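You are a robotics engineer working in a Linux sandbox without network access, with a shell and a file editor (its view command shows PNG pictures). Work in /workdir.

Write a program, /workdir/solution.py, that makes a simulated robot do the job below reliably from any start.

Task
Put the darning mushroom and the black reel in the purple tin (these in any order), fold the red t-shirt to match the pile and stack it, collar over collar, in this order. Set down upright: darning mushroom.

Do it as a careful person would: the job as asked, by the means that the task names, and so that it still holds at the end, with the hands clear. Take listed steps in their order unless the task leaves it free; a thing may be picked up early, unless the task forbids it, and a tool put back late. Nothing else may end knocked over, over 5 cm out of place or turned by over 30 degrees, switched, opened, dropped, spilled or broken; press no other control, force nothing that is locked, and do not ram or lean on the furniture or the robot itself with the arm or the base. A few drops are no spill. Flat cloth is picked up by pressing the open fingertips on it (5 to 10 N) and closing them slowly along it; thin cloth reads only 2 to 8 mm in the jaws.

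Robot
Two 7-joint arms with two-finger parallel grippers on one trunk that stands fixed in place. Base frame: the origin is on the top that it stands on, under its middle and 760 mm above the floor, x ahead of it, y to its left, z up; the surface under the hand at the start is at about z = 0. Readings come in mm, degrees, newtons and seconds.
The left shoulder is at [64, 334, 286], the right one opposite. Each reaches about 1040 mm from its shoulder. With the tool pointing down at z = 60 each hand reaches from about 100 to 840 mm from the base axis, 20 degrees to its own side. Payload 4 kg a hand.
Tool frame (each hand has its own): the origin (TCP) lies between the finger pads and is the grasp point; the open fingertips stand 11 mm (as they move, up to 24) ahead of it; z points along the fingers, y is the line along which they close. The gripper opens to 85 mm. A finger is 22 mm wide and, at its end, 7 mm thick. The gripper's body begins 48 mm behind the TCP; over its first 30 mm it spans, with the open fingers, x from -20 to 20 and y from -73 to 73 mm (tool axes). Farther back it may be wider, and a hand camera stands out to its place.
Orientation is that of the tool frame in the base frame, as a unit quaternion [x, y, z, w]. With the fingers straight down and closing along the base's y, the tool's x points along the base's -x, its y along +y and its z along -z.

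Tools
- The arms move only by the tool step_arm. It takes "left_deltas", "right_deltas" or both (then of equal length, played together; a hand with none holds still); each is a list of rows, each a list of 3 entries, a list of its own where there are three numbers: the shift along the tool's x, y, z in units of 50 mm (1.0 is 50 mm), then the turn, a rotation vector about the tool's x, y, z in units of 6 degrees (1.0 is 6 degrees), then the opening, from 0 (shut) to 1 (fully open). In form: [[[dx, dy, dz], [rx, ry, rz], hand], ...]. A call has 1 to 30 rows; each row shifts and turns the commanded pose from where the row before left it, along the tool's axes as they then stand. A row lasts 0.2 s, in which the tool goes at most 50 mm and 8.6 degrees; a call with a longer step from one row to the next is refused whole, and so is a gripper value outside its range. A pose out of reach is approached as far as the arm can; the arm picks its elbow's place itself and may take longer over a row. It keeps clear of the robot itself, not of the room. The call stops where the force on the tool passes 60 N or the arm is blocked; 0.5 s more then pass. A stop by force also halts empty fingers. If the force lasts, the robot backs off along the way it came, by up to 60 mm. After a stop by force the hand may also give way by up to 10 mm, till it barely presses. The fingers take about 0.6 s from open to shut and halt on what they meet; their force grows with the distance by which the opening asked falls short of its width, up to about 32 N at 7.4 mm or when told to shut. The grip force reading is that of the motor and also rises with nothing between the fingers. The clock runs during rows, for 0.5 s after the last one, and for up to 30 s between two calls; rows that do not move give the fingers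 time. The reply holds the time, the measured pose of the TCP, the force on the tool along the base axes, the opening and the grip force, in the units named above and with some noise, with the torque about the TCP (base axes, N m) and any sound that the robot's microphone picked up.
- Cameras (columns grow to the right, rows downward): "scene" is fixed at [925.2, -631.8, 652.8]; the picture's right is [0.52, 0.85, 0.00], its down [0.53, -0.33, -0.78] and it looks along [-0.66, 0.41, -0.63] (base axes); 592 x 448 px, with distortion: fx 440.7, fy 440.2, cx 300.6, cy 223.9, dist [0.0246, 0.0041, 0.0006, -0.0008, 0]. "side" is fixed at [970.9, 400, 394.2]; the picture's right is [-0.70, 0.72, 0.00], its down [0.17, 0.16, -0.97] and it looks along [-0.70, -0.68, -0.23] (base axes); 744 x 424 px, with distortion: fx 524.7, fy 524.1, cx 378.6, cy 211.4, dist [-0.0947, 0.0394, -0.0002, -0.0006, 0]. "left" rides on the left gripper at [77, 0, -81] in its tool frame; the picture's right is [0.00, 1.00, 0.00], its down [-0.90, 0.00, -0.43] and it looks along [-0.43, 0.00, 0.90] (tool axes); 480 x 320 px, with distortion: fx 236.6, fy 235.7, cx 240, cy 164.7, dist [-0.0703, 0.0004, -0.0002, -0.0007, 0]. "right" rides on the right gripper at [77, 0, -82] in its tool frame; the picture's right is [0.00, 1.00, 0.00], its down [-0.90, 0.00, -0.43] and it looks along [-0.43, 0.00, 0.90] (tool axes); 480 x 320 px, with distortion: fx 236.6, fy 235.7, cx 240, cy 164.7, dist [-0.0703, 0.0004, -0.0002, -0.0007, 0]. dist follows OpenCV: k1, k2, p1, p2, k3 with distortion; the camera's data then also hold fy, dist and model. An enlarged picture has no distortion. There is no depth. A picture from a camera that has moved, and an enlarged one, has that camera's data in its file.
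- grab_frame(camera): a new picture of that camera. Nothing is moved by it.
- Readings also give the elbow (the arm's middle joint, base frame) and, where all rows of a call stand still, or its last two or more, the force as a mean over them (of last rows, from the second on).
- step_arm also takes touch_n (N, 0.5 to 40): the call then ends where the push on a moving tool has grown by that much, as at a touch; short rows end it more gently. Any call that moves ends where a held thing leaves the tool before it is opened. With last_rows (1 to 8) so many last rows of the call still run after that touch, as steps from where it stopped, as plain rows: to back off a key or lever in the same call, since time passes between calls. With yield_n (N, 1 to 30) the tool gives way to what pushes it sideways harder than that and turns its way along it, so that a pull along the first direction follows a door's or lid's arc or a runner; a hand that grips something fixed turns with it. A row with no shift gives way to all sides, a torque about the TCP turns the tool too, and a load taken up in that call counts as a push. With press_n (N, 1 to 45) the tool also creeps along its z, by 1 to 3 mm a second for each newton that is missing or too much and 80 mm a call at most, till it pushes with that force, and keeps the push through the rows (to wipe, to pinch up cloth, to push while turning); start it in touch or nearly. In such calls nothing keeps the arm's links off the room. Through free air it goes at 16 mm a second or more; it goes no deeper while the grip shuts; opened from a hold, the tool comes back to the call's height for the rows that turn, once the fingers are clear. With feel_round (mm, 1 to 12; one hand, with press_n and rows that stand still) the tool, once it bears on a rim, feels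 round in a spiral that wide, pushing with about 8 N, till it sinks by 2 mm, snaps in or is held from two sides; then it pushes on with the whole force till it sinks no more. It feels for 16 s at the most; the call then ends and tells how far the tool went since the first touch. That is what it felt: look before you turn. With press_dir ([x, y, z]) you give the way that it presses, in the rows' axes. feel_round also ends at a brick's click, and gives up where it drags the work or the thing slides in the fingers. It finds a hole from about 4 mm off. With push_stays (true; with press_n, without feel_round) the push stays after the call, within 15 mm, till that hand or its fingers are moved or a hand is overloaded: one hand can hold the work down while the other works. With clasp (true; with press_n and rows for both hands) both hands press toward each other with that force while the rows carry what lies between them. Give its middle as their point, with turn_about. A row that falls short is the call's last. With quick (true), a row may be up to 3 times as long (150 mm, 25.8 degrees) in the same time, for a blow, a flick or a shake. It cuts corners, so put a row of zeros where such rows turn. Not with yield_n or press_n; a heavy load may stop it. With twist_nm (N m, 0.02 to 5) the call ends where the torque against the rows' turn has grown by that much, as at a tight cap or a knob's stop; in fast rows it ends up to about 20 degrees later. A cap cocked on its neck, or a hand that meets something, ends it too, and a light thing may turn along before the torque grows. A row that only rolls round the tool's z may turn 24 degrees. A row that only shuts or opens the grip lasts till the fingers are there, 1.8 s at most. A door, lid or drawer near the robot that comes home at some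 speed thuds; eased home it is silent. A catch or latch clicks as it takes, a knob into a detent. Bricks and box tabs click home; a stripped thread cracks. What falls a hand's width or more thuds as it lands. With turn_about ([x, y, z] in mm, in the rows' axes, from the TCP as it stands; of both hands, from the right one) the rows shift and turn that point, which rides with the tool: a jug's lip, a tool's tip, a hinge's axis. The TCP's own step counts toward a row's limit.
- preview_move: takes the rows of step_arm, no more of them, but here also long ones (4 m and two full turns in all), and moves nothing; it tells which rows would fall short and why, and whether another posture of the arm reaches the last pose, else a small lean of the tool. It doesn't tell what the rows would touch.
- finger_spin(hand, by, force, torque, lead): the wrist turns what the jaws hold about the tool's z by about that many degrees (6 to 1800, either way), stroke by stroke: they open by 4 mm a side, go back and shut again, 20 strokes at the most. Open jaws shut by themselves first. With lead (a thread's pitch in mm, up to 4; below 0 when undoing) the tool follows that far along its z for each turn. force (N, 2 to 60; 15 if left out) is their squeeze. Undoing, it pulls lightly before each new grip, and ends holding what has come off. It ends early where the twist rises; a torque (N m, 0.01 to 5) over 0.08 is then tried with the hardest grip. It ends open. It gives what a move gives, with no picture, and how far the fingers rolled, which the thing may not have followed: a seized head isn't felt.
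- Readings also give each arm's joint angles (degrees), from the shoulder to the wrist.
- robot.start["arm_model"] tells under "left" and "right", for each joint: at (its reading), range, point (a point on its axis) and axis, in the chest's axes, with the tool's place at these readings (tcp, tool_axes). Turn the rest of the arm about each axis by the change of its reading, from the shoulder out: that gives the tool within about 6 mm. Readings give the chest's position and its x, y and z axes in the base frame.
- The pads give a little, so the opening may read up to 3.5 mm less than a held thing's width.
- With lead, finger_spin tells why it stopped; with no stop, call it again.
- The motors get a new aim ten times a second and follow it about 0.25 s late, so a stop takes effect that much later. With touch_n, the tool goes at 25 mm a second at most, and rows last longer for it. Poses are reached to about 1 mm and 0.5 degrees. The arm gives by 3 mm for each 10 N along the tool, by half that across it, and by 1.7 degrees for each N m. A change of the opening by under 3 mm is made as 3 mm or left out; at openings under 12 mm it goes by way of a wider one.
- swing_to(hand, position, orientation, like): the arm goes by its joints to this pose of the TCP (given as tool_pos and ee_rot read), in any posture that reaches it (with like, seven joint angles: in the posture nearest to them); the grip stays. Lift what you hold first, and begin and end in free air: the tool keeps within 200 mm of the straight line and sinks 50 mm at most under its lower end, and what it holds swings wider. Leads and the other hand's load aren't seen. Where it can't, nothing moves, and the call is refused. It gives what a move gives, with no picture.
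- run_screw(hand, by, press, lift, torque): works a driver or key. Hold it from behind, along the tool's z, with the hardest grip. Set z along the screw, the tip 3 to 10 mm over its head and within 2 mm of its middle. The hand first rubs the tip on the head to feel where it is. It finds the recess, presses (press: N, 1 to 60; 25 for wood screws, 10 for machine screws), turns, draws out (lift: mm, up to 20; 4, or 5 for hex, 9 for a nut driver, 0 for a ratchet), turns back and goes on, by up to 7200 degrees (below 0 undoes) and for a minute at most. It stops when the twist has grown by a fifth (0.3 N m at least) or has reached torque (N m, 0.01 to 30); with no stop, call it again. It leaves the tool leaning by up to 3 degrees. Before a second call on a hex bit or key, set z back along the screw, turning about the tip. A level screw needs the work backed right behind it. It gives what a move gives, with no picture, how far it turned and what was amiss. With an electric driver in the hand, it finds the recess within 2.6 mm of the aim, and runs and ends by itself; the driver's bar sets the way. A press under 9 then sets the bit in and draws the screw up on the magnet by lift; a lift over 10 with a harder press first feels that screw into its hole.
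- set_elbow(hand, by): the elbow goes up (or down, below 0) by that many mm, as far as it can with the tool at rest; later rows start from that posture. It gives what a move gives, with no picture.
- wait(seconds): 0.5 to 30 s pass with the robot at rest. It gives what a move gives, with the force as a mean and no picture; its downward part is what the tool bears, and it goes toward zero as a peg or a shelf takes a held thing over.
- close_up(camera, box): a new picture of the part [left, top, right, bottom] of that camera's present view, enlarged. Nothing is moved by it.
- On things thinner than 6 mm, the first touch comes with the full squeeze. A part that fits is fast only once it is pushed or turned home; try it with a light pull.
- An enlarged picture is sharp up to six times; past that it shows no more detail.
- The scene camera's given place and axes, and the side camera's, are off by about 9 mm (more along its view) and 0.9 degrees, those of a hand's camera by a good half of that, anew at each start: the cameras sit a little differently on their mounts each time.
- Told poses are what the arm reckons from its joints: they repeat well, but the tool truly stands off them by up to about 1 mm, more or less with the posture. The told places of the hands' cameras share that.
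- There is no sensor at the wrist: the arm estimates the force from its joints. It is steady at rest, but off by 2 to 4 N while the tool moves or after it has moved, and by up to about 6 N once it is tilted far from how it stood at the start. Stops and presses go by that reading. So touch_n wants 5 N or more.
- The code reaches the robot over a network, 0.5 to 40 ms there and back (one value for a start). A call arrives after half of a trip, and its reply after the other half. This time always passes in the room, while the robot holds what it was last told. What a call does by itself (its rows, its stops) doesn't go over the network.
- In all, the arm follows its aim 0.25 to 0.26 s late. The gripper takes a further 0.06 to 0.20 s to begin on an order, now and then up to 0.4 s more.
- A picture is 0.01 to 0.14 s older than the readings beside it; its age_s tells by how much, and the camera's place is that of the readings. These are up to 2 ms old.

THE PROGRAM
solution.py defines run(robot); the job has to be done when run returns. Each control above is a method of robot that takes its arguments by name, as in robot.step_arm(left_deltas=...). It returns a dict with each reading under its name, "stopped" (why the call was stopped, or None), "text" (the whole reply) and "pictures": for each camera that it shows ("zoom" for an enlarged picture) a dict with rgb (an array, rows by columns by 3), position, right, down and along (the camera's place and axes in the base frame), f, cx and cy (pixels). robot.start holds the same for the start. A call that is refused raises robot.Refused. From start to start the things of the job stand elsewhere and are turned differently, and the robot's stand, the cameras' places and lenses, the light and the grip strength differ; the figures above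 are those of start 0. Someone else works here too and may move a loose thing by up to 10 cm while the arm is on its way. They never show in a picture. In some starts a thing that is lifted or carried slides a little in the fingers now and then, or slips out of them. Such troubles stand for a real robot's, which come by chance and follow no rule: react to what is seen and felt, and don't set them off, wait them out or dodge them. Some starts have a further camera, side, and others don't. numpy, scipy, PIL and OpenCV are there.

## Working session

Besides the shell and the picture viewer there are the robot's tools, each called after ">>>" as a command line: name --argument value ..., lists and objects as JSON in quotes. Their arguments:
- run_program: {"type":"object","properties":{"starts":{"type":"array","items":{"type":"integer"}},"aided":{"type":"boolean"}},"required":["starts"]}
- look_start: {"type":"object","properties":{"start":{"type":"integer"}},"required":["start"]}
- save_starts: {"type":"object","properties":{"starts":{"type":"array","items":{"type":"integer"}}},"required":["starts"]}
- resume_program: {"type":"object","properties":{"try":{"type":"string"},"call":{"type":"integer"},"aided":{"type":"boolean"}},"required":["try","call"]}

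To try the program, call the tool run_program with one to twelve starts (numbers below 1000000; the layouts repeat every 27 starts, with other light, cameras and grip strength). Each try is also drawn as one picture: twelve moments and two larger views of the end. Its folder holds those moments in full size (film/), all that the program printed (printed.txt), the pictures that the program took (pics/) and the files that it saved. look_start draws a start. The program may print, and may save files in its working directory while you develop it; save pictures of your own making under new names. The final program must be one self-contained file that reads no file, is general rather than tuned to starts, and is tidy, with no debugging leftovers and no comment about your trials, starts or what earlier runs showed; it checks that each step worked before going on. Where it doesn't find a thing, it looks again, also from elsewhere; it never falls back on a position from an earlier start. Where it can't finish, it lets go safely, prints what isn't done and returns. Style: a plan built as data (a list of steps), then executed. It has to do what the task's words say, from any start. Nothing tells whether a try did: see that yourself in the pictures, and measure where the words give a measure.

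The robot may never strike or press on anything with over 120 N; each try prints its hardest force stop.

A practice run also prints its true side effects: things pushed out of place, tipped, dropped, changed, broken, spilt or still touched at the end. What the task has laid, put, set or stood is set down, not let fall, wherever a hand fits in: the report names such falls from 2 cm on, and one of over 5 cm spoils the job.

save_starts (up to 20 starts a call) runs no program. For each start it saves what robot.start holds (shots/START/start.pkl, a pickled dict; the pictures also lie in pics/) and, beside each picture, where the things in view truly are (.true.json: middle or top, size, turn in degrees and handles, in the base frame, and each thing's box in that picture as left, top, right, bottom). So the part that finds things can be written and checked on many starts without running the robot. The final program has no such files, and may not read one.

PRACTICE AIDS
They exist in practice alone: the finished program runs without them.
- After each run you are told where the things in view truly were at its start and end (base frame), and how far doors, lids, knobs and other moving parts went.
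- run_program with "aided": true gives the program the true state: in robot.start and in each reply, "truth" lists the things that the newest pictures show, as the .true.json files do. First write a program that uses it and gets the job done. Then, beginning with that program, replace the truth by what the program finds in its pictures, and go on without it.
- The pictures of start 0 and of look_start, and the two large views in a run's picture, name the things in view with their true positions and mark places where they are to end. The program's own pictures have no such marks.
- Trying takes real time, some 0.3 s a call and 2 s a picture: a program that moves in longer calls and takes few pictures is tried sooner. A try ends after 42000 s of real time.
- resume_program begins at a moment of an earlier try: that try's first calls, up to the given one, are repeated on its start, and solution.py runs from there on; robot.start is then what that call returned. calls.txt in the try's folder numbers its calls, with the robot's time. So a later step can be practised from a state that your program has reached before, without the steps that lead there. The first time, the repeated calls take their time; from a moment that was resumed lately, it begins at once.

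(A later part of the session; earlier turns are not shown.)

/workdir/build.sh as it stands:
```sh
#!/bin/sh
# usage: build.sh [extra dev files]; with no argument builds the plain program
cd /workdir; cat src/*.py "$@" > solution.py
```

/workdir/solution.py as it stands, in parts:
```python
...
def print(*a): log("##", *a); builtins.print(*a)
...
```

```bash
cd /workdir; grep -n "deadline\|MOVE_TIME\|TIME_ALLOWED" -r src; ls -ld --time-style=full-iso keep/src_031 runs/031*; for d in runs/031*; do echo $d; ls -l --time-style=full-iso $d | awk '{print $7, $9}' | tr '\n' ' '; echo; done
```

```text
src/i_fold.py:45:    def __init__(self, eyes, desk, deadline):
src/i_fold.py:46:        self.eyes, self.desk, self.hands, self.deadline = eyes, desk, ClothHands(eyes, desk), deadline
src/i_fold.py:52:        return (self.deadline - time.time()) / MOVE_TIME
src/h_spread.py:7:TIME_ALLOWED, MOVE_TIME = 40500.0, 950.0
src/j_job.py:7:        self.deadline = time.time() + TIME_ALLOWED
src/j_job.py:18:        self.shirt = Shirt(self.eyes, desk, self.deadline)
drwxr-xr-x 2 agent agent  4096 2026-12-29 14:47:31.819637507 +0000 keep/src_031
drwxr-xr-x 4 agent agent 12288 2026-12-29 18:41:09.725698329 +0000 runs/031_start4321
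drwxr-xr-x 4 agent agent 16384 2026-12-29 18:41:07.249698239 +0000 runs/031_start4322
drwxr-xr-x 4 agent agent 12288 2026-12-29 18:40:00.489695799 +0000 runs/031_start4325
drwxr-xr-x 4 agent agent 12288 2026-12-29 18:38:09.569691745 +0000 runs/031_start4326
drwxr-xr-x 4 agent agent 12288 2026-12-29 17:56:13.005599766 +0000 runs/031_start4327
drwxr-xr-x 4 agent agent 12288 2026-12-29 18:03:23.953615517 +0000 runs/031_start4330
drwxr-xr-x 4 agent agent 12288 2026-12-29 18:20:44.605653552 +0000 runs/031_start4331
drwxr-xr-x 4 agent agent 12288 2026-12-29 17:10:53.609500375 +0000 runs/031_start4337
drwxr-xr-x 4 agent agent 12288 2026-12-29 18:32:09.873678598 +0000 runs/031_start4340
drwxr-xr-x 4 agent agent 12288 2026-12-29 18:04:05.629617040 +0000 runs/031_start4341
drwxr-xr-x 4 agent agent 12288 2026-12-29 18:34:06.321682854 +0000 runs/031_start4342
drwxr-xr-x 4 agent agent 12288 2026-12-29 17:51:02.377588413 +0000 runs/031_start4343
runs/031_start4321
  00:00:00.000000000 calls.txt 14:58:41.859712729 desk.note 18:41:09.581698324 film 00:00:00.000000000 film.png 18:39:37.000758711 log.txt 14:53:26.275120450 p000_cal_left.pkl 14:53:27.156180957 p001_cal_right.pkl 14:53:34.651351401 p002_cal_left.pkl 14:53:35.400434726 p003_cal_right.pkl 14:53:42.359061001 p004_start_scene.pkl 14:53:52.114320160 p005_things_right.pkl 14:53:54.439692811 p006_things_zright.pkl 14:53:57.092492913 p007_things_zright.pkl 14:54:08.552055130 p008_approach_right.pkl 14:54:31.986820843 p009_stow_right.pkl 14:55:08.821306798 p010_stow_right.pkl 14:55:50.623190946 p011_things_right.pkl 14:55:53.396235071 p012_things_zright.pkl 14:55:54.974070157 p013_things_zright.pkl 14:56:11.440226255 p014_approach_right.pkl 14:56:41.894105720 p015_stow_right.pkl 14:57:23.743755566 p016_stow_right.pkl 14:57:25.131598213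 p017_desk_scene.pkl 14:57:26.765207731 p018_desk_scene.pkl 14:57:55.580072728 p019_pile_left.pkl 14:57:56.947270356 p020_pile_zleft.pkl 14:58:14.445873513 p021_desk_right.pkl 14:58:27.904213541 p022_desk_right.pkl 14:58:41.141630052 p023_desk_right.pkl 15:17:27.675974276 p024_look_right.note 15:17:27.593538691 p024_look_right.pkl 15:17:46.431093608 p025_pinch_right.note 15:17:46.418190548 p025_pinch_right.pkl 15:24:56.692066562 p026_pinch_right.pkl 15:35:35.453877319 p027_letgo_scene.pkl 15:35:38.344890297 p028_letgo_right.pkl 15:37:01.102402164 p029_letgo_right.pkl 15:37:19.544672835 p030_look_right.note 15:37:19.462785390 p030_look_right.pkl 15:37:45.144214709 p031_pinch_left.note 15:37:45.129341740 p031_pinch_left.pkl 15:37:46.383044825 p032_pinch_right.note 15:37:46.365296165 p032_pinch_right.pkl 15:41:18.812957593 p033_pinch_left.pkl 15:41:20.705303999 p034_pinch_right.pkl 15:46:57.367554804 p035_letgo_scene.pkl 15:46:59.333316376 p036_letgo_left.pkl 15:47:00.989316436 p037_letgo_right.pkl 15:48:21.235355445 p038_letgo_left.pkl 15:48:21.803376431 p039_letgo_right.pkl 15:48:43.380189355 p040_look_left.pkl 15:49:00.562715531 p041_look_left.note 15:49:00.388328291 p041_look_left.pkl 15:49:03.254218950 p042_face_zleft.note 15:49:03.187444584 p042_face_zleft.pkl 15:49:39.864474638 p043_pinch_left.note 15:49:39.825049291 p043_pinch_left.pkl 15:49:41.172234520 p044_pinch_right.note 15:49:41.152933661 p044_pinch_right.pkl 15:52:38.432958165 p045_pinch_left.pkl 15:52:40.272670665 p046_pinch_right.pkl 15:58:56.516606079 p047_letgo_scene.pkl 15:58:58.358712629 p048_letgo_left.pkl 15:59:00.299245174 p049_letgo_right.pkl 16:00:37.970386812 p050_letgo_left.pkl 16:00:39.516872800 p051_letgo_right.pkl 16:01:13.167658174 p052_look_left.note 16:01:13.097347580 p052_look_left.pkl 16:01:58.380584739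 p053_pinch_left.note 16:01:58.367750730 p053_pinch_left.pkl 16:01:59.079326128 p054_pinch_right.note 16:01:59.066007578 p054_pinch_right.pkl 16:05:37.326054019 p055_pinch_left.pkl 16:05:39.119992572 p056_pinch_right.pkl 16:12:28.792105614 p057_letgo_scene.pkl 16:12:31.374881650 p058_letgo_left.pkl 16:12:33.241372439 p059_letgo_right.pkl 16:14:01.447405101 p060_letgo_left.pkl 16:14:02.180049457 p061_letgo_right.pkl 16:14:21.801086288 p062_look_left.pkl 16:14:35.402125427 p063_look_left.note 16:14:35.273026265 p063_look_left.pkl 16:14:38.544519040 p064_face_zleft.note 16:14:38.466618205 p064_face_zleft.pkl 16:14:58.836958820 p065_look_left.pkl 16:15:12.714366713 p066_look_left.note 16:15:12.585707211 p066_look_left.pkl 16:15:41.832676558 p067_pinch_left.note 16:15:41.802999229 p067_pinch_left.pkl 16:15:42.574412443 p068_pinch_right.note 16:15:42.551779475 p068_pinch_right.pkl 16:19:10.698074208 p069_pinch_left.pkl 16:19:12.837096591 p070_pinch_right.pkl 16:21:17.575544126 p071_letgo_scene.pkl 16:21:19.504320191 p072_letgo_left.pkl 16:21:21.083969477 p073_letgo_right.pkl 16:22:56.630892572 p074_letgo_left.pkl 16:22:57.236947496 p075_letgo_right.pkl 16:23:29.635985824 p076_look_right.pkl 16:23:48.027077568 p077_look_left.note 16:23:47.910023905 p077_look_left.pkl 16:23:53.985930713 p078_look_left.pkl 16:24:03.328530126 p079_look_left.note 16:24:03.185977815 p079_look_left.pkl 16:24:37.357007798 p080_pinch_left.note 16:24:37.325261720 p080_pinch_left.pkl 16:24:38.312547731 p081_pinch_right.note 16:24:38.283683143 p081_pinch_right.pkl 16:27:54.346252276 p082_pinch_left.pkl 16:27:56.903015714 p083_pinch_right.pkl 16:30:02.352775607 p084_letgo_scene.pkl 16:30:04.660432499 p085_letgo_left.pkl 16:30:07.066336676 p086_letgo_right.pkl 16:31:33.759694718 p087_letgo_left.pkl 16:31:35.484001926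 p088_letgo_right.pkl 16:32:32.731614883 p089_look_right.note 16:32:32.654230458 p089_look_right.pkl 16:32:40.464098242 p090_look_right.note 16:32:40.389068067 p090_look_right.pkl 16:33:30.078702295 p091_pinch_left.note 16:33:30.062343236 p091_pinch_left.pkl 16:33:31.105411964 p092_pinch_right.note 16:33:31.087583945 p092_pinch_right.pkl 16:38:50.068352042 p093_pinch_left.pkl 16:38:52.569640953 p094_pinch_right.pkl 16:42:06.021957993 p095_carry_left.pkl 16:42:09.000205165 p096_carry_right.note 16:42:08.908831261 p096_carry_right.pkl 16:43:41.207937069 p097_letgo_scene.pkl 16:43:44.121679995 p098_letgo_left.pkl 16:43:46.943052417 p099_letgo_right.pkl 16:46:12.610624485 p100_letgo_left.pkl 16:46:13.392769398 p101_letgo_right.pkl 16:46:48.647144407 p102_look_right.note 16:46:48.508635255 p102_look_right.pkl 16:47:11.249243680 p103_pile_left.pkl 16:47:12.208727682 p104_pile_zleft.pkl 16:47:17.326821307 p105_look_right.note 16:47:17.177448605 p105_look_right.pkl 16:48:06.468227218 p106_pinch_left.note 16:48:06.450564279 p106_pinch_left.pkl 16:48:07.519825486 p107_pinch_right.note 16:48:07.501386737 p107_pinch_right.pkl 16:56:46.721670029 p108_pinch_left.pkl 16:56:50.720630400 p109_pinch_right.pkl 17:00:22.776480921 p110_carry_scene.pkl 17:00:26.349823138 p111_carry_side.pkl 17:04:31.265925550 p112_carry_scene.pkl 17:04:34.467745189 p113_carry_side.pkl 17:09:01.228204099 p114_carry_scene.pkl 17:09:04.563468190 p115_carry_side.pkl 17:09:08.152200866 p116_letgo_scene.pkl 17:09:11.373074544 p117_letgo_left.pkl 17:09:13.967608039 p118_letgo_right.pkl 17:12:09.443702720 p119_letgo_left.pkl 17:12:11.437503219 p120_letgo_right.pkl 17:13:21.239622911 p121_look_left.note 17:13:21.164686715 p121_look_left.pkl 17:13:55.165256909 p122_pinch_left.note 17:13:55.145507010 p122_pinch_left.pkl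 17:13:55.927363623 p123_pinch_right.note 17:13:55.908769164 p123_pinch_right.pkl 17:24:58.899955687 p124_pinch_left.pkl 17:25:02.594959307 p125_pinch_right.pkl 17:27:27.451603383 p126_carry_scene.pkl 17:27:29.905560056 p127_carry_side.pkl 17:29:14.205438980 p128_carry_scene.pkl 17:29:16.597540688 p129_carry_side.pkl 17:33:45.805550527 p130_carry_scene.pkl 17:33:49.428516205 p131_carry_side.pkl 17:33:53.602490366 p132_letgo_scene.pkl 17:33:57.220410361 p133_letgo_left.pkl 17:34:00.266020969 p134_letgo_right.pkl 17:37:31.162768489 p135_letgo_left.pkl 17:37:31.860324777 p136_letgo_right.pkl 17:37:52.336472717 p137_look_right.note 17:37:52.258465801 p137_look_right.pkl 17:37:53.915430563 p138_recover_scene.pkl 17:37:55.192661526 p139_recover_side.pkl 17:38:09.323610684 p140_look_right.note 17:38:09.229560155 p140_look_right.pkl 17:38:20.846323307 p141_pinch_right.note 17:38:20.831872598 p141_pinch_right.pkl 17:45:02.016741856 p142_pinch_right.pkl 17:50:59.162983738 p143_letgo_scene.pkl 17:51:01.778874902 p144_letgo_right.pkl 17:52:57.405959390 p145_letgo_right.pkl 17:53:12.544002538 p146_look_right.pkl 17:53:29.289737650 p147_look_right.note 17:53:29.158356758 p147_look_right.pkl 17:53:55.247499043 p148_pinch_right.note 17:53:55.230000144 p148_pinch_right.pkl 17:56:24.824191167 p149_pinch_right.pkl 18:00:58.061995871 p150_letgo_scene.pkl 18:00:59.634559477 p151_letgo_right.pkl 18:02:00.282056922 p152_letgo_right.pkl 18:02:19.441366250 p153_look_right.note 18:02:19.365634375 p153_look_right.pkl 18:02:58.444854756 p154_pinch_left.note 18:02:58.406340488 p154_pinch_left.pkl 18:02:59.122076615 p155_pinch_right.note 18:02:59.107653296 p155_pinch_right.pkl 18:06:15.247870805 p156_pinch_left.pkl 18:06:17.082638446 p157_pinch_right.pkl 18:09:46.892296430 p158_letgo_scene.pkl 18:09:48.494184475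 p159_letgo_left.pkl 18:09:50.096573579 p160_letgo_right.pkl 18:10:53.412366865 p161_letgo_left.pkl 18:10:54.024354749 p162_letgo_right.pkl 18:11:11.327145038 p163_look_right.note 18:11:11.245821692 p163_look_right.pkl 18:11:14.799264291 p164_face_zright.note 18:11:14.676925888 p164_face_zright.pkl 18:11:49.405008818 p165_pinch_left.note 18:11:49.381219299 p165_pinch_left.pkl 18:11:50.147376304 p166_pinch_right.note 18:11:50.115138596 p166_pinch_right.pkl 18:14:33.259357131 p167_pinch_left.pkl 18:14:34.990804488 p168_pinch_right.pkl 18:19:44.613334763 p169_letgo_scene.pkl 18:19:46.537411419 p170_letgo_left.pkl 18:19:48.743630477 p171_letgo_right.pkl 18:20:52.580137322 p172_letgo_left.pkl 18:20:53.952738690 p173_letgo_right.pkl 18:21:20.290392101 p174_look_left.note 18:21:20.148935489 p174_look_left.pkl 18:22:08.383050294 p175_pinch_left.note 18:22:08.356663586 p175_pinch_left.pkl 18:22:09.251743712 p176_pinch_right.note 18:22:09.224446784 p176_pinch_right.pkl 18:24:41.209472005 p177_pinch_left.pkl 18:24:42.554538105 p178_pinch_right.pkl 18:29:01.613869013 p179_letgo_scene.pkl 18:29:03.290481604 p180_letgo_left.pkl 18:29:04.976071473 p181_letgo_right.pkl 18:29:59.723057110 p182_letgo_left.pkl 18:30:00.384451410 p183_letgo_right.pkl 18:30:20.834639392 p184_look_left.pkl 18:30:42.878747288 p185_look_left.note 18:30:42.747833375 p185_look_left.pkl 18:30:46.567159818 p186_face_zleft.note 18:30:46.496086672 p186_face_zleft.pkl 18:31:24.013353406 p187_pinch_left.note 18:31:23.996283847 p187_pinch_left.pkl 18:31:24.805555849 p188_pinch_right.note 18:31:24.783835930 p188_pinch_right.pkl 18:33:36.662806789 p189_pinch_left.pkl 18:33:38.387354956 p190_pinch_right.pkl 18:38:19.044493368 p191_letgo_scene.pkl 18:38:20.314109192 p192_letgo_left.pkl 18:38:21.639803683 p193_letgo_right.pkl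 18:39:11.085450156 p194_letgo_left.pkl 18:39:11.638557523 p195_letgo_right.pkl 18:39:12.456858404 p196_recover_scene.pkl 18:39:13.464279994 p197_recover_side.pkl 18:39:22.880032263 p198_recover_scene.pkl 18:39:23.947262870 p199_recover_side.pkl 18:39:24.922958311 p200_recover_scene.pkl 18:39:26.001795857 p201_recover_side.pkl 18:39:26.947375251 p202_recover_scene.pkl 18:39:27.963052670 p203_recover_side.pkl 18:39:28.926119673 p204_recover_scene.pkl 18:39:29.908617144 p205_recover_side.pkl 18:39:30.732716405 p206_recover_scene.pkl 18:39:31.591406314 p207_recover_side.pkl 18:39:32.405622795 p208_recover_scene.pkl 18:39:33.405694809 p209_recover_side.pkl 18:39:34.328091841 p210_recover_scene.pkl 18:39:35.328330241 p211_recover_side.pkl 18:39:36.130576863 p212_end_scene.pkl 18:39:37.000758711 p213_end_side.pkl 18:39:36.985489442 pics 18:39:37.000758711 printed.txt 14:53:17.718445650 solution.py 
runs/031_start4322
  00:00:00.000000000 calls.txt 14:59:41.929994449 desk.note 18:41:07.053698232 film 00:00:00.000000000 film.png 18:39:58.039061577 log.txt 14:53:24.342328445 p000_cal_left.pkl 14:53:25.161651236 p001_cal_right.pkl 14:53:33.347558658 p002_cal_left.pkl 14:53:34.075547845 p003_cal_right.pkl 14:53:40.373682699 p004_start_scene.pkl 14:53:49.260978990 p005_things_right.pkl 14:53:51.364583634 p006_things_zright.pkl 14:53:53.194513525 p007_things_zright.pkl 14:54:51.157841700 p008_approach_right.pkl 14:55:15.957407612 p009_stow_right.pkl 14:55:50.082031748 p010_stow_right.pkl 14:56:31.144261991 p011_things_right.pkl 14:56:34.383588258 p012_things_zright.pkl 14:56:35.949325544 p013_things_zright.pkl 14:56:52.789206489 p014_approach_right.pkl 14:57:23.247494965 p015_stow_right.pkl 14:57:45.328597069 p016_stow_right.pkl 14:58:19.094543906 p017_stow_right.pkl 14:58:20.415887408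 p018_desk_scene.pkl 14:58:21.637209736 p019_desk_scene.pkl 14:58:57.329569337 p020_pile_left.pkl 14:58:58.949211100 p021_pile_zleft.pkl 14:59:18.918571401 p022_desk_right.pkl 14:59:30.572241486 p023_desk_right.pkl 14:59:40.817699465 p024_desk_right.pkl 15:17:34.688949368 p025_look_right.note 15:17:34.606117793 p025_look_right.pkl 15:18:29.119048573 p026_pinch_right.note 15:18:29.104300874 p026_pinch_right.pkl 15:25:51.875457713 p027_pinch_right.pkl 15:36:33.625293507 p028_letgo_scene.pkl 15:36:35.358322348 p029_letgo_right.pkl 15:37:47.183435587 p030_letgo_right.pkl 15:38:01.793524836 p031_look_right.pkl 15:38:10.794146920 p032_look_right.note 15:38:10.661713748 p032_look_right.pkl 15:38:35.019549336 p033_pinch_left.note 15:38:35.005565027 p033_pinch_left.pkl 15:38:35.919696162 p034_pinch_right.note 15:38:35.905281583 p034_pinch_right.pkl 15:43:16.388619675 p035_pinch_left.pkl 15:43:17.171538158 p036_pinch_right.pkl 15:49:11.126878171 p037_letgo_scene.pkl 15:49:12.327790190 p038_letgo_left.pkl 15:49:13.908487885 p039_letgo_right.pkl 15:50:23.673323844 p040_letgo_left.pkl 15:50:24.247402643 p041_letgo_right.pkl 15:50:41.872280652 p042_look_right.note 15:50:41.811020046 p042_look_right.pkl 15:50:44.380716693 p043_face_zright.note 15:50:44.323559316 p043_face_zright.pkl 15:51:17.208697086 p044_pinch_left.note 15:51:17.196409967 p044_pinch_left.pkl 15:51:17.808395720 p045_pinch_right.note 15:51:17.796103191 p045_pinch_right.pkl 15:54:47.330713862 p046_pinch_left.pkl 15:54:48.540685990 p047_pinch_right.pkl 16:01:38.310612935 p048_letgo_scene.pkl 16:01:39.637348550 p049_letgo_left.pkl 16:01:40.974156477 p050_letgo_right.pkl 16:03:07.811923481 p051_letgo_left.pkl 16:03:08.381659377 p052_letgo_right.pkl 16:03:29.526906546 p053_look_left.pkl 16:03:45.017627753 p054_look_left.note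 16:03:44.841353126 p054_look_left.pkl 16:04:17.034528645 p055_pinch_left.note 16:04:17.019638216 p055_pinch_left.pkl 16:04:17.705713555 p056_pinch_right.note 16:04:17.681354327 p056_pinch_right.pkl 16:07:44.169828579 p057_pinch_left.pkl 16:07:45.841361935 p058_pinch_right.pkl 16:14:34.393338187 p059_letgo_scene.pkl 16:14:36.018688790 p060_letgo_left.pkl 16:14:37.509824582 p061_letgo_right.pkl 16:16:02.577488891 p062_letgo_left.pkl 16:16:03.220700033 p063_letgo_right.pkl 16:16:29.828179467 p064_look_left.pkl 16:16:41.709305799 p065_look_left.note 16:16:41.587194146 p065_look_left.pkl 16:16:44.634835054 p066_face_zleft.note 16:16:44.568651338 p066_face_zleft.pkl 16:17:12.093093628 p067_pinch_left.note 16:17:12.071354509 p067_pinch_left.pkl 16:17:12.895917320 p068_pinch_right.note 16:17:12.878128011 p068_pinch_right.pkl 16:20:41.909665812 p069_pinch_left.pkl 16:20:43.679813526 p070_pinch_right.pkl 16:26:47.015751960 p071_letgo_scene.pkl 16:26:49.652905842 p072_letgo_left.pkl 16:26:50.278662405 p073_letgo_right.pkl 16:28:16.214337373 p074_letgo_left.pkl 16:28:16.946249129 p075_letgo_right.pkl 16:28:50.145757961 p076_look_left.pkl 16:29:07.575398212 p077_look_left.note 16:29:07.440528640 p077_look_left.pkl 16:30:19.808947106 p078_pinch_left.note 16:30:19.794441487 p078_pinch_left.pkl 16:30:20.457430428 p079_pinch_right.note 16:30:20.441520868 p079_pinch_right.pkl 16:32:54.757822120 p080_pinch_left.pkl 16:32:56.135929828 p081_pinch_right.pkl 16:38:58.009430361 p082_letgo_scene.pkl 16:38:59.375015938 p083_letgo_left.pkl 16:39:01.020604000 p084_letgo_right.pkl 16:40:38.098906953 p085_letgo_left.pkl 16:40:38.763730974 p086_letgo_right.pkl 16:41:11.850309141 p087_look_right.pkl 16:41:22.333420177 p088_look_right.note 16:41:22.210444194 p088_look_right.pkl 16:41:25.214662495 p089_face_zright.note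 16:41:25.130782420 p089_face_zright.pkl 16:41:51.323347089 p090_pinch_left.note 16:41:51.308256490 p090_pinch_left.pkl 16:41:52.012215668 p091_pinch_right.note 16:41:51.997908248 p091_pinch_right.pkl 16:46:11.442701094 p092_pinch_left.pkl 16:46:12.006235961 p093_pinch_right.pkl 16:52:58.549385129 p094_letgo_scene.pkl 16:52:59.841178622 p095_letgo_left.pkl 16:53:01.667565993 p096_letgo_right.pkl 16:55:16.957452509 p097_letgo_left.pkl 16:55:17.521239706 p098_letgo_right.pkl 16:55:56.957467603 p099_look_left.pkl 16:56:11.029606436 p100_look_left.note 16:56:10.902874524 p100_look_left.pkl 16:57:01.321714869 p101_pinch_left.note 16:57:01.306547439 p101_pinch_left.pkl 16:57:02.038917846 p102_pinch_right.note 16:57:02.021580607 p102_pinch_right.pkl 17:01:56.441040368 p103_pinch_left.pkl 17:01:58.104676069 p104_pinch_right.pkl 17:09:49.284245024 p105_letgo_scene.pkl 17:09:51.113498090 p106_letgo_left.pkl 17:09:52.653941864 p107_letgo_right.pkl 17:11:31.529952390 p108_letgo_left.pkl 17:11:32.073594798 p109_letgo_right.pkl 17:11:52.552041217 p110_look_left.pkl 17:12:12.331693158 p111_look_left.note 17:12:12.204297946 p111_look_left.pkl 17:12:15.083407524 p112_face_zleft.note 17:12:15.011450708 p112_face_zleft.pkl 17:12:45.895195748 p113_pinch_left.note 17:12:45.877760709 p113_pinch_left.pkl 17:12:46.658846702 p114_pinch_right.note 17:12:46.644052493 p114_pinch_right.pkl 17:16:03.304338481 p115_pinch_left.pkl 17:16:04.818009411 p116_pinch_right.pkl 17:23:08.467860149 p117_letgo_scene.pkl 17:23:10.018190147 p118_letgo_left.pkl 17:23:10.669841408 p119_letgo_right.pkl 17:24:49.904389593 p120_letgo_left.pkl 17:24:50.627783770 p121_letgo_right.pkl 17:25:34.680958794 p122_look_right.note 17:25:34.617837948 p122_look_right.pkl 17:25:37.419662471 p123_face_zright.note 17:25:37.362810785 p123_face_zright.pkl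 17:26:26.601237680 p124_pinch_left.note 17:26:26.586073681 p124_pinch_left.pkl 17:26:27.488349107 p125_pinch_right.note 17:26:27.467659288 p125_pinch_right.pkl 17:30:52.444996844 p126_pinch_left.pkl 17:30:53.672137001 p127_pinch_right.pkl 17:38:20.746317733 p128_letgo_scene.pkl 17:38:22.726788735 p129_letgo_left.pkl 17:38:24.192113338 p130_letgo_right.pkl 17:40:09.324177842 p131_letgo_left.pkl 17:40:09.919644776 p132_letgo_right.pkl 17:40:36.379803279 p133_look_left.note 17:40:36.317595653 p133_look_left.pkl 17:41:13.633566895 p134_pinch_left.note 17:41:13.624604699 p134_pinch_left.pkl 17:41:14.322296937 p135_pinch_right.note 17:41:14.309593708 p135_pinch_right.pkl 17:45:07.596841993 p136_pinch_left.pkl 17:45:08.834570329 p137_pinch_right.pkl 17:50:33.312983669 p138_letgo_scene.pkl 17:50:34.434360312 p139_letgo_left.pkl 17:50:35.976159990 p140_letgo_right.pkl 17:51:40.302984606 p141_letgo_left.pkl 17:51:40.926715799 p142_letgo_right.pkl 17:52:08.383926192 p143_look_left.pkl 17:52:16.903639004 p144_look_left.note 17:52:16.771971742 p144_look_left.pkl 17:52:19.879093787 p145_face_zleft.note 17:52:19.787922403 p145_face_zleft.pkl 17:52:51.006841942 p146_look_left.pkl 17:53:09.077519265 p147_look_left.note 17:53:08.956043482 p147_look_left.pkl 17:53:38.590740896 p148_pinch_left.note 17:53:38.573891527 p148_pinch_left.pkl 17:53:39.252855046 p149_pinch_right.note 17:53:39.238154757 p149_pinch_right.pkl 17:56:55.990557620 p150_pinch_left.pkl 17:56:56.549837136 p151_pinch_right.pkl 17:58:42.439395115 p152_letgo_scene.pkl 17:58:43.977883293 p153_letgo_left.pkl 17:58:45.103769676 p154_letgo_right.pkl 18:00:04.366113042 p155_letgo_left.pkl 18:00:04.956970476 p156_letgo_right.pkl 18:00:27.720253300 p157_look_left.pkl 18:00:43.072419504 p158_look_left.note 18:00:42.946269322 p158_look_left.pkl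 18:00:55.707467051 p159_look_left.pkl 18:01:03.187793395 p160_look_left.note 18:01:03.052017544 p160_look_left.pkl 18:01:38.637466263 p161_pinch_left.note 18:01:38.619322994 p161_pinch_left.pkl 18:01:39.306918363 p162_pinch_right.note 18:01:39.290196734 p162_pinch_right.pkl 18:04:06.868388587 p163_pinch_left.pkl 18:04:08.447130263 p164_pinch_right.pkl 18:06:04.931954280 p165_letgo_scene.pkl 18:06:06.322095657 p166_letgo_left.pkl 18:06:07.909957643 p167_letgo_right.pkl 18:07:27.090107023 p168_letgo_left.pkl 18:07:28.054065786 p169_letgo_right.pkl 18:07:58.837625564 p170_look_right.note 18:07:58.699723629 p170_look_right.pkl 18:08:07.136693436 p171_look_right.note 18:08:07.016251633 p171_look_right.pkl 18:08:44.298936591 p172_pinch_left.note 18:08:44.272959673 p172_pinch_left.pkl 18:08:45.018164648 p173_pinch_right.note 18:08:44.994269510 p173_pinch_right.pkl 18:12:12.950719694 p174_pinch_left.pkl 18:12:14.638689954 p175_pinch_right.pkl 18:14:13.875015417 p176_carry_left.pkl 18:14:15.379333297 p177_carry_right.note 18:14:15.200945728 p177_carry_right.pkl 18:15:20.854258905 p178_letgo_scene.pkl 18:15:22.617066809 p179_letgo_left.pkl 18:15:23.200908715 p180_letgo_right.pkl 18:16:46.882888377 p181_letgo_left.pkl 18:16:47.503535720 p182_letgo_right.pkl 18:17:03.734083422 p183_look_right.pkl 18:17:14.861645886 p184_look_right.note 18:17:14.731865887 p184_look_right.pkl 18:17:27.654912627 p185_pile_left.pkl 18:17:28.585460801 p186_pile_zleft.pkl 18:17:41.301646852 p187_look_right.note 18:17:41.224847658 p187_look_right.pkl 18:18:04.522132219 p188_pinch_left.note 18:18:04.502619010 p188_pinch_left.pkl 18:21:53.738290457 p189_pinch_left.pkl 18:23:24.513318876 p190_carry_scene.pkl 18:23:26.432298472 p191_carry_side.pkl 18:23:27.803093800 p192_pinch_right.note 18:23:27.737659514 p192_pinch_right.pkl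 18:29:15.206604923 p193_pinch_right.pkl 18:31:42.714667731 p194_carry_scene.pkl 18:31:44.509386214 p195_carry_side.pkl 18:33:47.644115945 p196_carry_scene.pkl 18:33:49.590042259 p197_carry_side.pkl 18:37:02.096970524 p198_carry_scene.pkl 18:37:04.167104071 p199_carry_side.pkl 18:37:05.843802941 p200_letgo_scene.pkl 18:37:07.746790818 p201_letgo_left.pkl 18:37:08.276994306 p202_letgo_right.pkl 18:38:40.879722047 p203_letgo_left.pkl 18:38:42.234184546 p204_letgo_right.pkl 18:39:19.609897708 p205_look_right.note 18:39:19.540263812 p205_look_right.pkl 18:39:20.716022332 p206_recover_scene.pkl 18:39:21.587272490 p207_recover_side.pkl 18:39:37.276272115 p208_look_right.note 18:39:37.201962339 p208_look_right.pkl 18:39:38.368000450 p209_recover_scene.pkl 18:39:39.151989873 p210_recover_side.pkl 18:39:42.538010881 p211_look_right.note 18:39:42.467480306 p211_look_right.pkl 18:39:43.614585397 p212_recover_scene.pkl 18:39:44.403810980 p213_recover_side.pkl 18:39:48.069695345 p214_look_right.note 18:39:48.002191966 p214_look_right.pkl 18:39:49.539051094 p215_recover_scene.pkl 18:39:50.602385101 p216_recover_side.pkl 18:39:54.505876208 p217_look_right.note 18:39:54.433532052 p217_look_right.pkl 18:39:55.591520973 p218_recover_scene.pkl 18:39:56.405695649 p219_recover_side.pkl 18:39:57.172309779 p220_end_scene.pkl 18:39:58.039061577 p221_end_side.pkl 18:39:58.024820918 pics 18:39:58.039061577 printed.txt 14:53:15.781198558 solution.py 
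< truncated lines 24-43 >
...179 p041_face_zright.pkl 15:49:12.840300279 p042_pinch_left.note 15:49:12.824096930 p042_pinch_left.pkl 15:49:13.494943880 p043_pinch_right.note 15:49:13.475946791 p043_pinch_right.pkl 15:52:11.680625259 p044_pinch_left.pkl 15:52:13.197074279 p045_pinch_right.pkl 15:57:13.085491704 p046_letgo_scene.pkl 15:57:14.600303124 p047_letgo_left.pkl 15:57:16.136094142 p048_letgo_right.pkl 15:58:28.814068040 p049_letgo_left.pkl 15:58:29.453256462 p050_letgo_right.pkl 15:58:56.278621633 p051_look_left.pkl 15:59:11.676881456 p052_look_left.note 15:59:11.538491114 p052_look_left.pkl 15:59:14.376861075 p053_face_zleft.note 15:59:14.310775489 p053_face_zleft.pkl 15:59:52.200424430 p054_pinch_left.note 15:59:52.168375242 p054_pinch_left.pkl 15:59:52.913304508 p055_pinch_right.note 15:59:52.893344649 p055_pinch_right.pkl 16:02:12.889349766 p056_pinch_left.pkl 16:02:14.203036946 p057_pinch_right.pkl 16:08:43.404708498 p058_letgo_scene.pkl 16:08:45.089737007 p059_letgo_left.pkl 16:08:46.843974393 p060_letgo_right.pkl 16:10:27.663489044 p061_letgo_left.pkl 16:10:28.400885350 p062_letgo_right.pkl 16:10:51.082966368 p063_look_left.note 16:10:50.889628709 p063_look_left.pkl 16:10:54.160601444 p064_face_zleft.note 16:10:54.028172042 p064_face_zleft.pkl 16:11:19.873800872 p065_pinch_left.note 16:11:19.843071633 p065_pinch_left.pkl 16:11:20.660220675 p066_pinch_right.note 16:11:20.635974296 p066_pinch_right.pkl 16:15:26.443035895 p067_pinch_left.pkl 16:15:28.278385816 p068_pinch_right.pkl 16:21:19.268206305 p069_letgo_scene.pkl 16:21:20.506229291 p070_letgo_left.pkl 16:21:22.052373899 p071_letgo_right.pkl 16:22:37.785394535 p072_letgo_left.pkl 16:22:38.750092607 p073_letgo_right.pkl 16:23:11.756689240 p074_look_right.pkl 16:23:47.775865553 p075_look_right.note 16:23:47.654095540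 p075_look_right.pkl 16:24:01.078467400 p076_face_left.pkl 16:24:01.799012827 p077_face_zleft.note 16:24:01.720805972 p077_face_zleft.pkl 16:25:05.514571930 p078_pinch_left.note 16:25:05.480621042 p078_pinch_left.pkl 16:27:19.944616247 p079_pinch_left.pkl 16:28:39.214306302 p080_pinch_right.note 16:28:39.179106714 p080_pinch_right.pkl 16:31:58.651628065 p081_pinch_right.pkl 16:38:26.774079631 p082_letgo_scene.pkl 16:38:28.148097399 p083_letgo_left.pkl 16:38:30.936888363 p084_letgo_right.pkl 16:39:56.433626667 p085_letgo_left.pkl 16:39:57.159523133 p086_letgo_right.pkl 16:40:27.516932204 p087_look_left.note 16:40:27.371063933 p087_look_left.pkl 16:40:31.314652618 p088_face_zleft.note 16:40:31.158510327 p088_face_zleft.pkl 16:41:06.762210595 p089_look_left.note 16:41:06.697916199 p089_look_left.pkl 16:41:37.152045883 p090_pinch_left.note 16:41:37.136366434 p090_pinch_left.pkl 16:41:37.836021263 p091_pinch_right.note 16:41:37.819863794 p091_pinch_right.pkl 16:44:22.273095481 p092_pinch_left.pkl 16:44:23.786115861 p093_pinch_right.pkl 16:46:05.346422758 p094_letgo_scene.pkl 16:46:07.294842742 p095_letgo_left.pkl 16:46:08.672666959 p096_letgo_right.pkl 16:47:54.779181985 p097_letgo_left.pkl 16:47:55.543060399 p098_letgo_right.pkl 16:48:28.242240390 p099_look_right.pkl 16:48:45.023777710 p100_look_right.note 16:48:44.889451811 p100_look_right.pkl 16:49:00.659843318 p101_pinch_left.note 16:49:00.629826770 p101_pinch_left.pkl 16:52:29.295471853 p102_pinch_left.pkl 16:53:48.155057062 p103_letgo_scene.pkl 16:53:49.550859389 p104_letgo_left.pkl 16:55:22.238409624 p105_letgo_left.pkl 16:55:55.044894549 p106_look_right.note 16:55:54.979123823 p106_look_right.pkl 16:55:58.838687783 p107_look_right.note 16:55:58.769467669 p107_look_right.pkl 16:56:31.266236190 p108_pinch_left.note 16:56:31.250292651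 p108_pinch_left.pkl 16:56:32.126035509 p109_pinch_right.note 16:56:32.110059170 p109_pinch_right.pkl 17:00:51.940759703 p110_pinch_left.pkl 17:00:53.758601084 p111_pinch_right.pkl 17:02:29.624744070 p112_letgo_scene.pkl 17:02:31.325807429 p113_letgo_left.pkl 17:02:32.928467883 p114_letgo_right.pkl 17:04:14.062196795 p115_letgo_left.pkl 17:04:15.746278345 p116_letgo_right.pkl 17:04:55.432705079 p117_look_right.note 17:04:55.354738214 p117_look_right.pkl 17:05:05.035538227 p118_look_right.note 17:05:04.944111212 p118_look_right.pkl 17:05:41.201490571 p119_pinch_left.note 17:05:41.185498092 p119_pinch_left.pkl 17:05:41.897601540 p120_pinch_right.note 17:05:41.881515821 p120_pinch_right.pkl 17:10:26.605912890 p121_pinch_left.pkl 17:10:28.611030680 p122_pinch_right.pkl 17:12:45.193778109 p123_carry_left.pkl 17:12:47.604630056 p124_carry_right.note 17:12:47.567151138 p124_carry_right.pkl 17:14:26.130835263 p125_letgo_scene.pkl 17:14:28.551949529 p126_letgo_left.pkl 17:14:30.157528283 p127_letgo_right.pkl 17:16:42.981438296 p128_letgo_left.pkl 17:16:45.129082328 p129_letgo_right.pkl 17:17:52.573551548 p130_look_right.note 17:17:52.510075562 p130_look_right.pkl 17:18:07.878294026 p131_pile_left.pkl 17:18:08.916975984 p132_pile_zleft.pkl 17:18:15.025923170 p133_look_right.note 17:18:14.960787974 p133_look_right.pkl 17:18:45.955093616 p134_pinch_right.note 17:18:45.942495997 p134_pinch_right.pkl 17:24:35.051934579 p135_pinch_right.pkl 17:26:42.731699328 p136_carry_scene.pkl 17:26:45.551328450 p137_carry_side.pkl 17:26:47.890208051 p138_pinch_left.note 17:26:47.874326862 p138_pinch_left.pkl 17:34:32.498721728 p139_pinch_left.pkl 17:38:11.518063533 p140_carry_scene.pkl 17:38:14.048115933 p141_carry_side.pkl 17:40:51.088514872 p142_carry_scene.pkl 17:40:53.440450902 p143_carry_side.pkl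 17:46:11.696010363 p144_carry_scene.pkl 17:46:14.551549432 p145_carry_side.pkl 17:46:16.429655880 p146_letgo_scene.pkl 17:46:18.733396443 p147_letgo_left.pkl 17:46:21.173972268 p148_letgo_right.pkl 17:48:43.889897941 p149_letgo_left.pkl 17:48:45.602409359 p150_letgo_right.pkl 17:49:11.133584347 p151_look_left.note 17:49:10.978820146 p151_look_left.pkl 17:49:12.255899930 p152_start_zleft.pkl 17:49:38.051772423 p153_things_right.pkl 17:49:40.060428783 p154_things_zright.pkl 17:49:42.049585477 p155_things_zright.pkl 17:49:54.089240887 p156_things_right.pkl 17:49:57.097345568 p157_things_zright.pkl 17:49:58.459754516 p158_things_zright.pkl 17:49:59.643369506 p159_end_scene.pkl 17:50:00.771653699 p160_end_side.pkl 17:50:00.744921890 pics 17:50:00.771653699 printed.txt 14:53:13.181503460 solution.py 
```

```bash
cd /workdir; cat src/j_job.py; nproc; uptime
```

```text
# ---------------------------------------------------------------- the job

class Job:
    """The robot's parts, and what has been found of the things."""

    def __init__(self, robot):
        self.deadline = time.time() + TIME_ALLOWED
        self.arms = Arms(robot, Planner(robot.start))
        self.eyes = Eyes(robot, self.arms)
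        self.tin = self.shirt = None

    def find_tin(self):
        self.tin = Tin(self.eyes)

    def survey_desk(self):
        desk = Desk(self.eyes, self.tin)
        self.arms.planner.heights = desk.heights
        self.shirt = Shirt(self.eyes, desk, self.deadline)

    def let_go(self):
        """Lowers whatever the hands may hold till they touch, opens them and raises them."""
        arms, holding = self.arms, self.arms.holding()
        with suppress(Trouble):
            if holding:
                arms.carry([{hand: moved(arms.pose[hand], up=min(0, 90 - arms.pose[hand][2])) for hand in holding}])
                arms.move({hand: moved(arms.pose[hand], up=min(0, 15 - arms.pose[hand][2])) for hand in holding},
                          step=5, touch_n=6)
        for hand in HANDS:
            with suppress(Trouble):
                if arms.pose[hand][GAP] < 40:
                    arms.shift([hand], gap=42)
                if arms.pose[hand][2] < 110:
                    arms.shift([hand], up=110 - arms.pose[hand][2])


@dataclass
class Step:
    """A part of the job; the plan goes on without one that is not needed by those after it."""
    name: str
    action: object
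    tries: int = 5
    needed: bool = True


SPREAD = Step("spread the shirt face down", lambda job: job.shirt.spread(), 8)
PLAN = [
    Step("calibrate the hand cameras", lambda job: job.eyes.calibrate()),
    Step("find the tin", lambda job: job.find_tin()),
    Step("stand the darning mushroom in the tin", lambda job: job.tin.stow(MUSHROOM), needed=False),
    Step("stand the black reel in the tin", lambda job: job.tin.stow(REEL), needed=False),
    Step("survey the desk", lambda job: job.survey_desk()),
    SPREAD,
    Step("fold in the shirt's left side", lambda job: job.shirt.fold_side(1)),
    Step("fold in the shirt's right side", lambda job: job.shirt.fold_side(-1)),
    Step("fold the shirt's upper half down", lambda job: job.shirt.halve()),
    Step("stack the shirt on the pile", lambda job: job.shirt.stack()),
    Step("see that the darning mushroom still stands in the tin", lambda job: job.tin.stow(MUSHROOM), 2, False),
    Step("see that the black reel still stands in the tin", lambda job: job.tin.stow(REEL), 2, False),
]


def run(robot):
    job, index, failures, undone = Job(robot), 0, [0] * len(PLAN), []
    while index < len(PLAN):
        step = PLAN[index]
        try:
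            step.action(job)
            index += 1
        except (Trouble, robot.Refused) as trouble:
            print(f"{step.name}: {trouble}")
            job.let_go()
            if isinstance(trouble, Shortfall):
                job.arms.park()
            failures[index] += 1
            if failures[index] < step.tries:
                index = PLAN.index(SPREAD) if isinstance(trouble, Untidy) else index
            else:
                end = len(PLAN) if step.needed else index + 1
                undone, index = undone + [left.name for left in PLAN[index:end]], end
    print("not done: " + "; ".join(undone) if undone else "all steps are done")
2
 19:36:27 up  5:26,  0 users,  load average: 0.03, 0.16, 0.16
```

```bash
cd /workdir; grep -n "^TIME_ALLOWED" runs/031_start4321/solution.py; sed -n 40,75p src/i_fold.py; grep -n "moves_left\|spare" src/*.py | head -30
```

```text
1646:TIME_ALLOWED, MOVE_TIME = 40500.0, 950.0
2398:TIME_ALLOWED, MOVE_TIME = 13500.0, 120.0


class Shirt:
    """Spreads, folds and stacks the red t-shirt; its frame runs from the middle of the hem to the collar."""

    def __init__(self, eyes, desk, deadline):
        self.eyes, self.desk, self.hands, self.deadline = eyes, desk, ClothHands(eyes, desk), deadline
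        self.spreader = Spreader(self)
        self.expected = ring(desk.shirt_place, 140)
        self.frame = self.hand = self.view = None

    def moves_left(self):
        return (self.deadline - time.time()) / MOVE_TIME

    def look(self, z=5.0):
        z += self.desk.level(self.expected.mean(0))
        self.hand, self.view, *shape = self.eyes.inspect(is_red, z, 0.2 * SHIRT_AREA, self.expected)
        cloth = Cloth(*shape)
        self.expected = evenly(cloth.outline, 14)
        return cloth

    def shows_front(self, frame, z=5.0):
        collar = at_level(corners_of(Frame(frame.at(NAPE[0] - 45), frame.axis), 170, 200), z)
        if not self.view.shows(at_level(ring(frame.at(NAPE[0] - 40), 55), z)):
            self.hand, self.view = self.eyes.overlook(collar, (440, 520))
        close = self.eyes.close_up(self.hand, self.view, collar)
        return neckline(close, Frame(frame.at(NAPE[0]), frame.axis), z, is_red) > FRONT_SEAM

    def handle(self, moves, cloth, limit):
        if self.moves_left() < 1:
            raise Trouble("the time is up")
        try:
            move = self.hands.make(moves, cloth, limit)
        except Trouble:
            self.bring_down()
            raise
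src/h_spread.py:264:        return 0.9 + 0.1 * min(self.doubts, 5) + 0.8 * (self.shirt.moves_left() < 8)
src/h_spread.py:276:        while self.shirt.moves_left() > 3:
src/i_fold.py:6:# Where along the shirt a side crease is gauged, and how much cloth a fold needs to spare there.
src/i_fold.py:51:    def moves_left(self):
src/i_fold.py:69:        if self.moves_left() < 1:
src/i_fold.py:157:        return 24.0 if self.moves_left() > 9 else 40.0
```

```bash
cd /workdir; cp -r src keep/src_032; ./build.sh; cp solution.py keep/final_032.py; sed -i 's/^TIME_ALLOWED, MOVE_TIME = 40500.0, 950.0/TIME_ALLOWED, MOVE_TIME = 13600.0, 120.0/' solution.py; python3 -c "import solution; print(solution.TIME_ALLOWED)"; diff solution.py keep/final_032.py; wc -l solution.py
```

```text
13600.0
1667c1667
< TIME_ALLOWED, MOVE_TIME = 13600.0, 120.0
---
> TIME_ALLOWED, MOVE_TIME = 40500.0, 950.0
2277 solution.py
```

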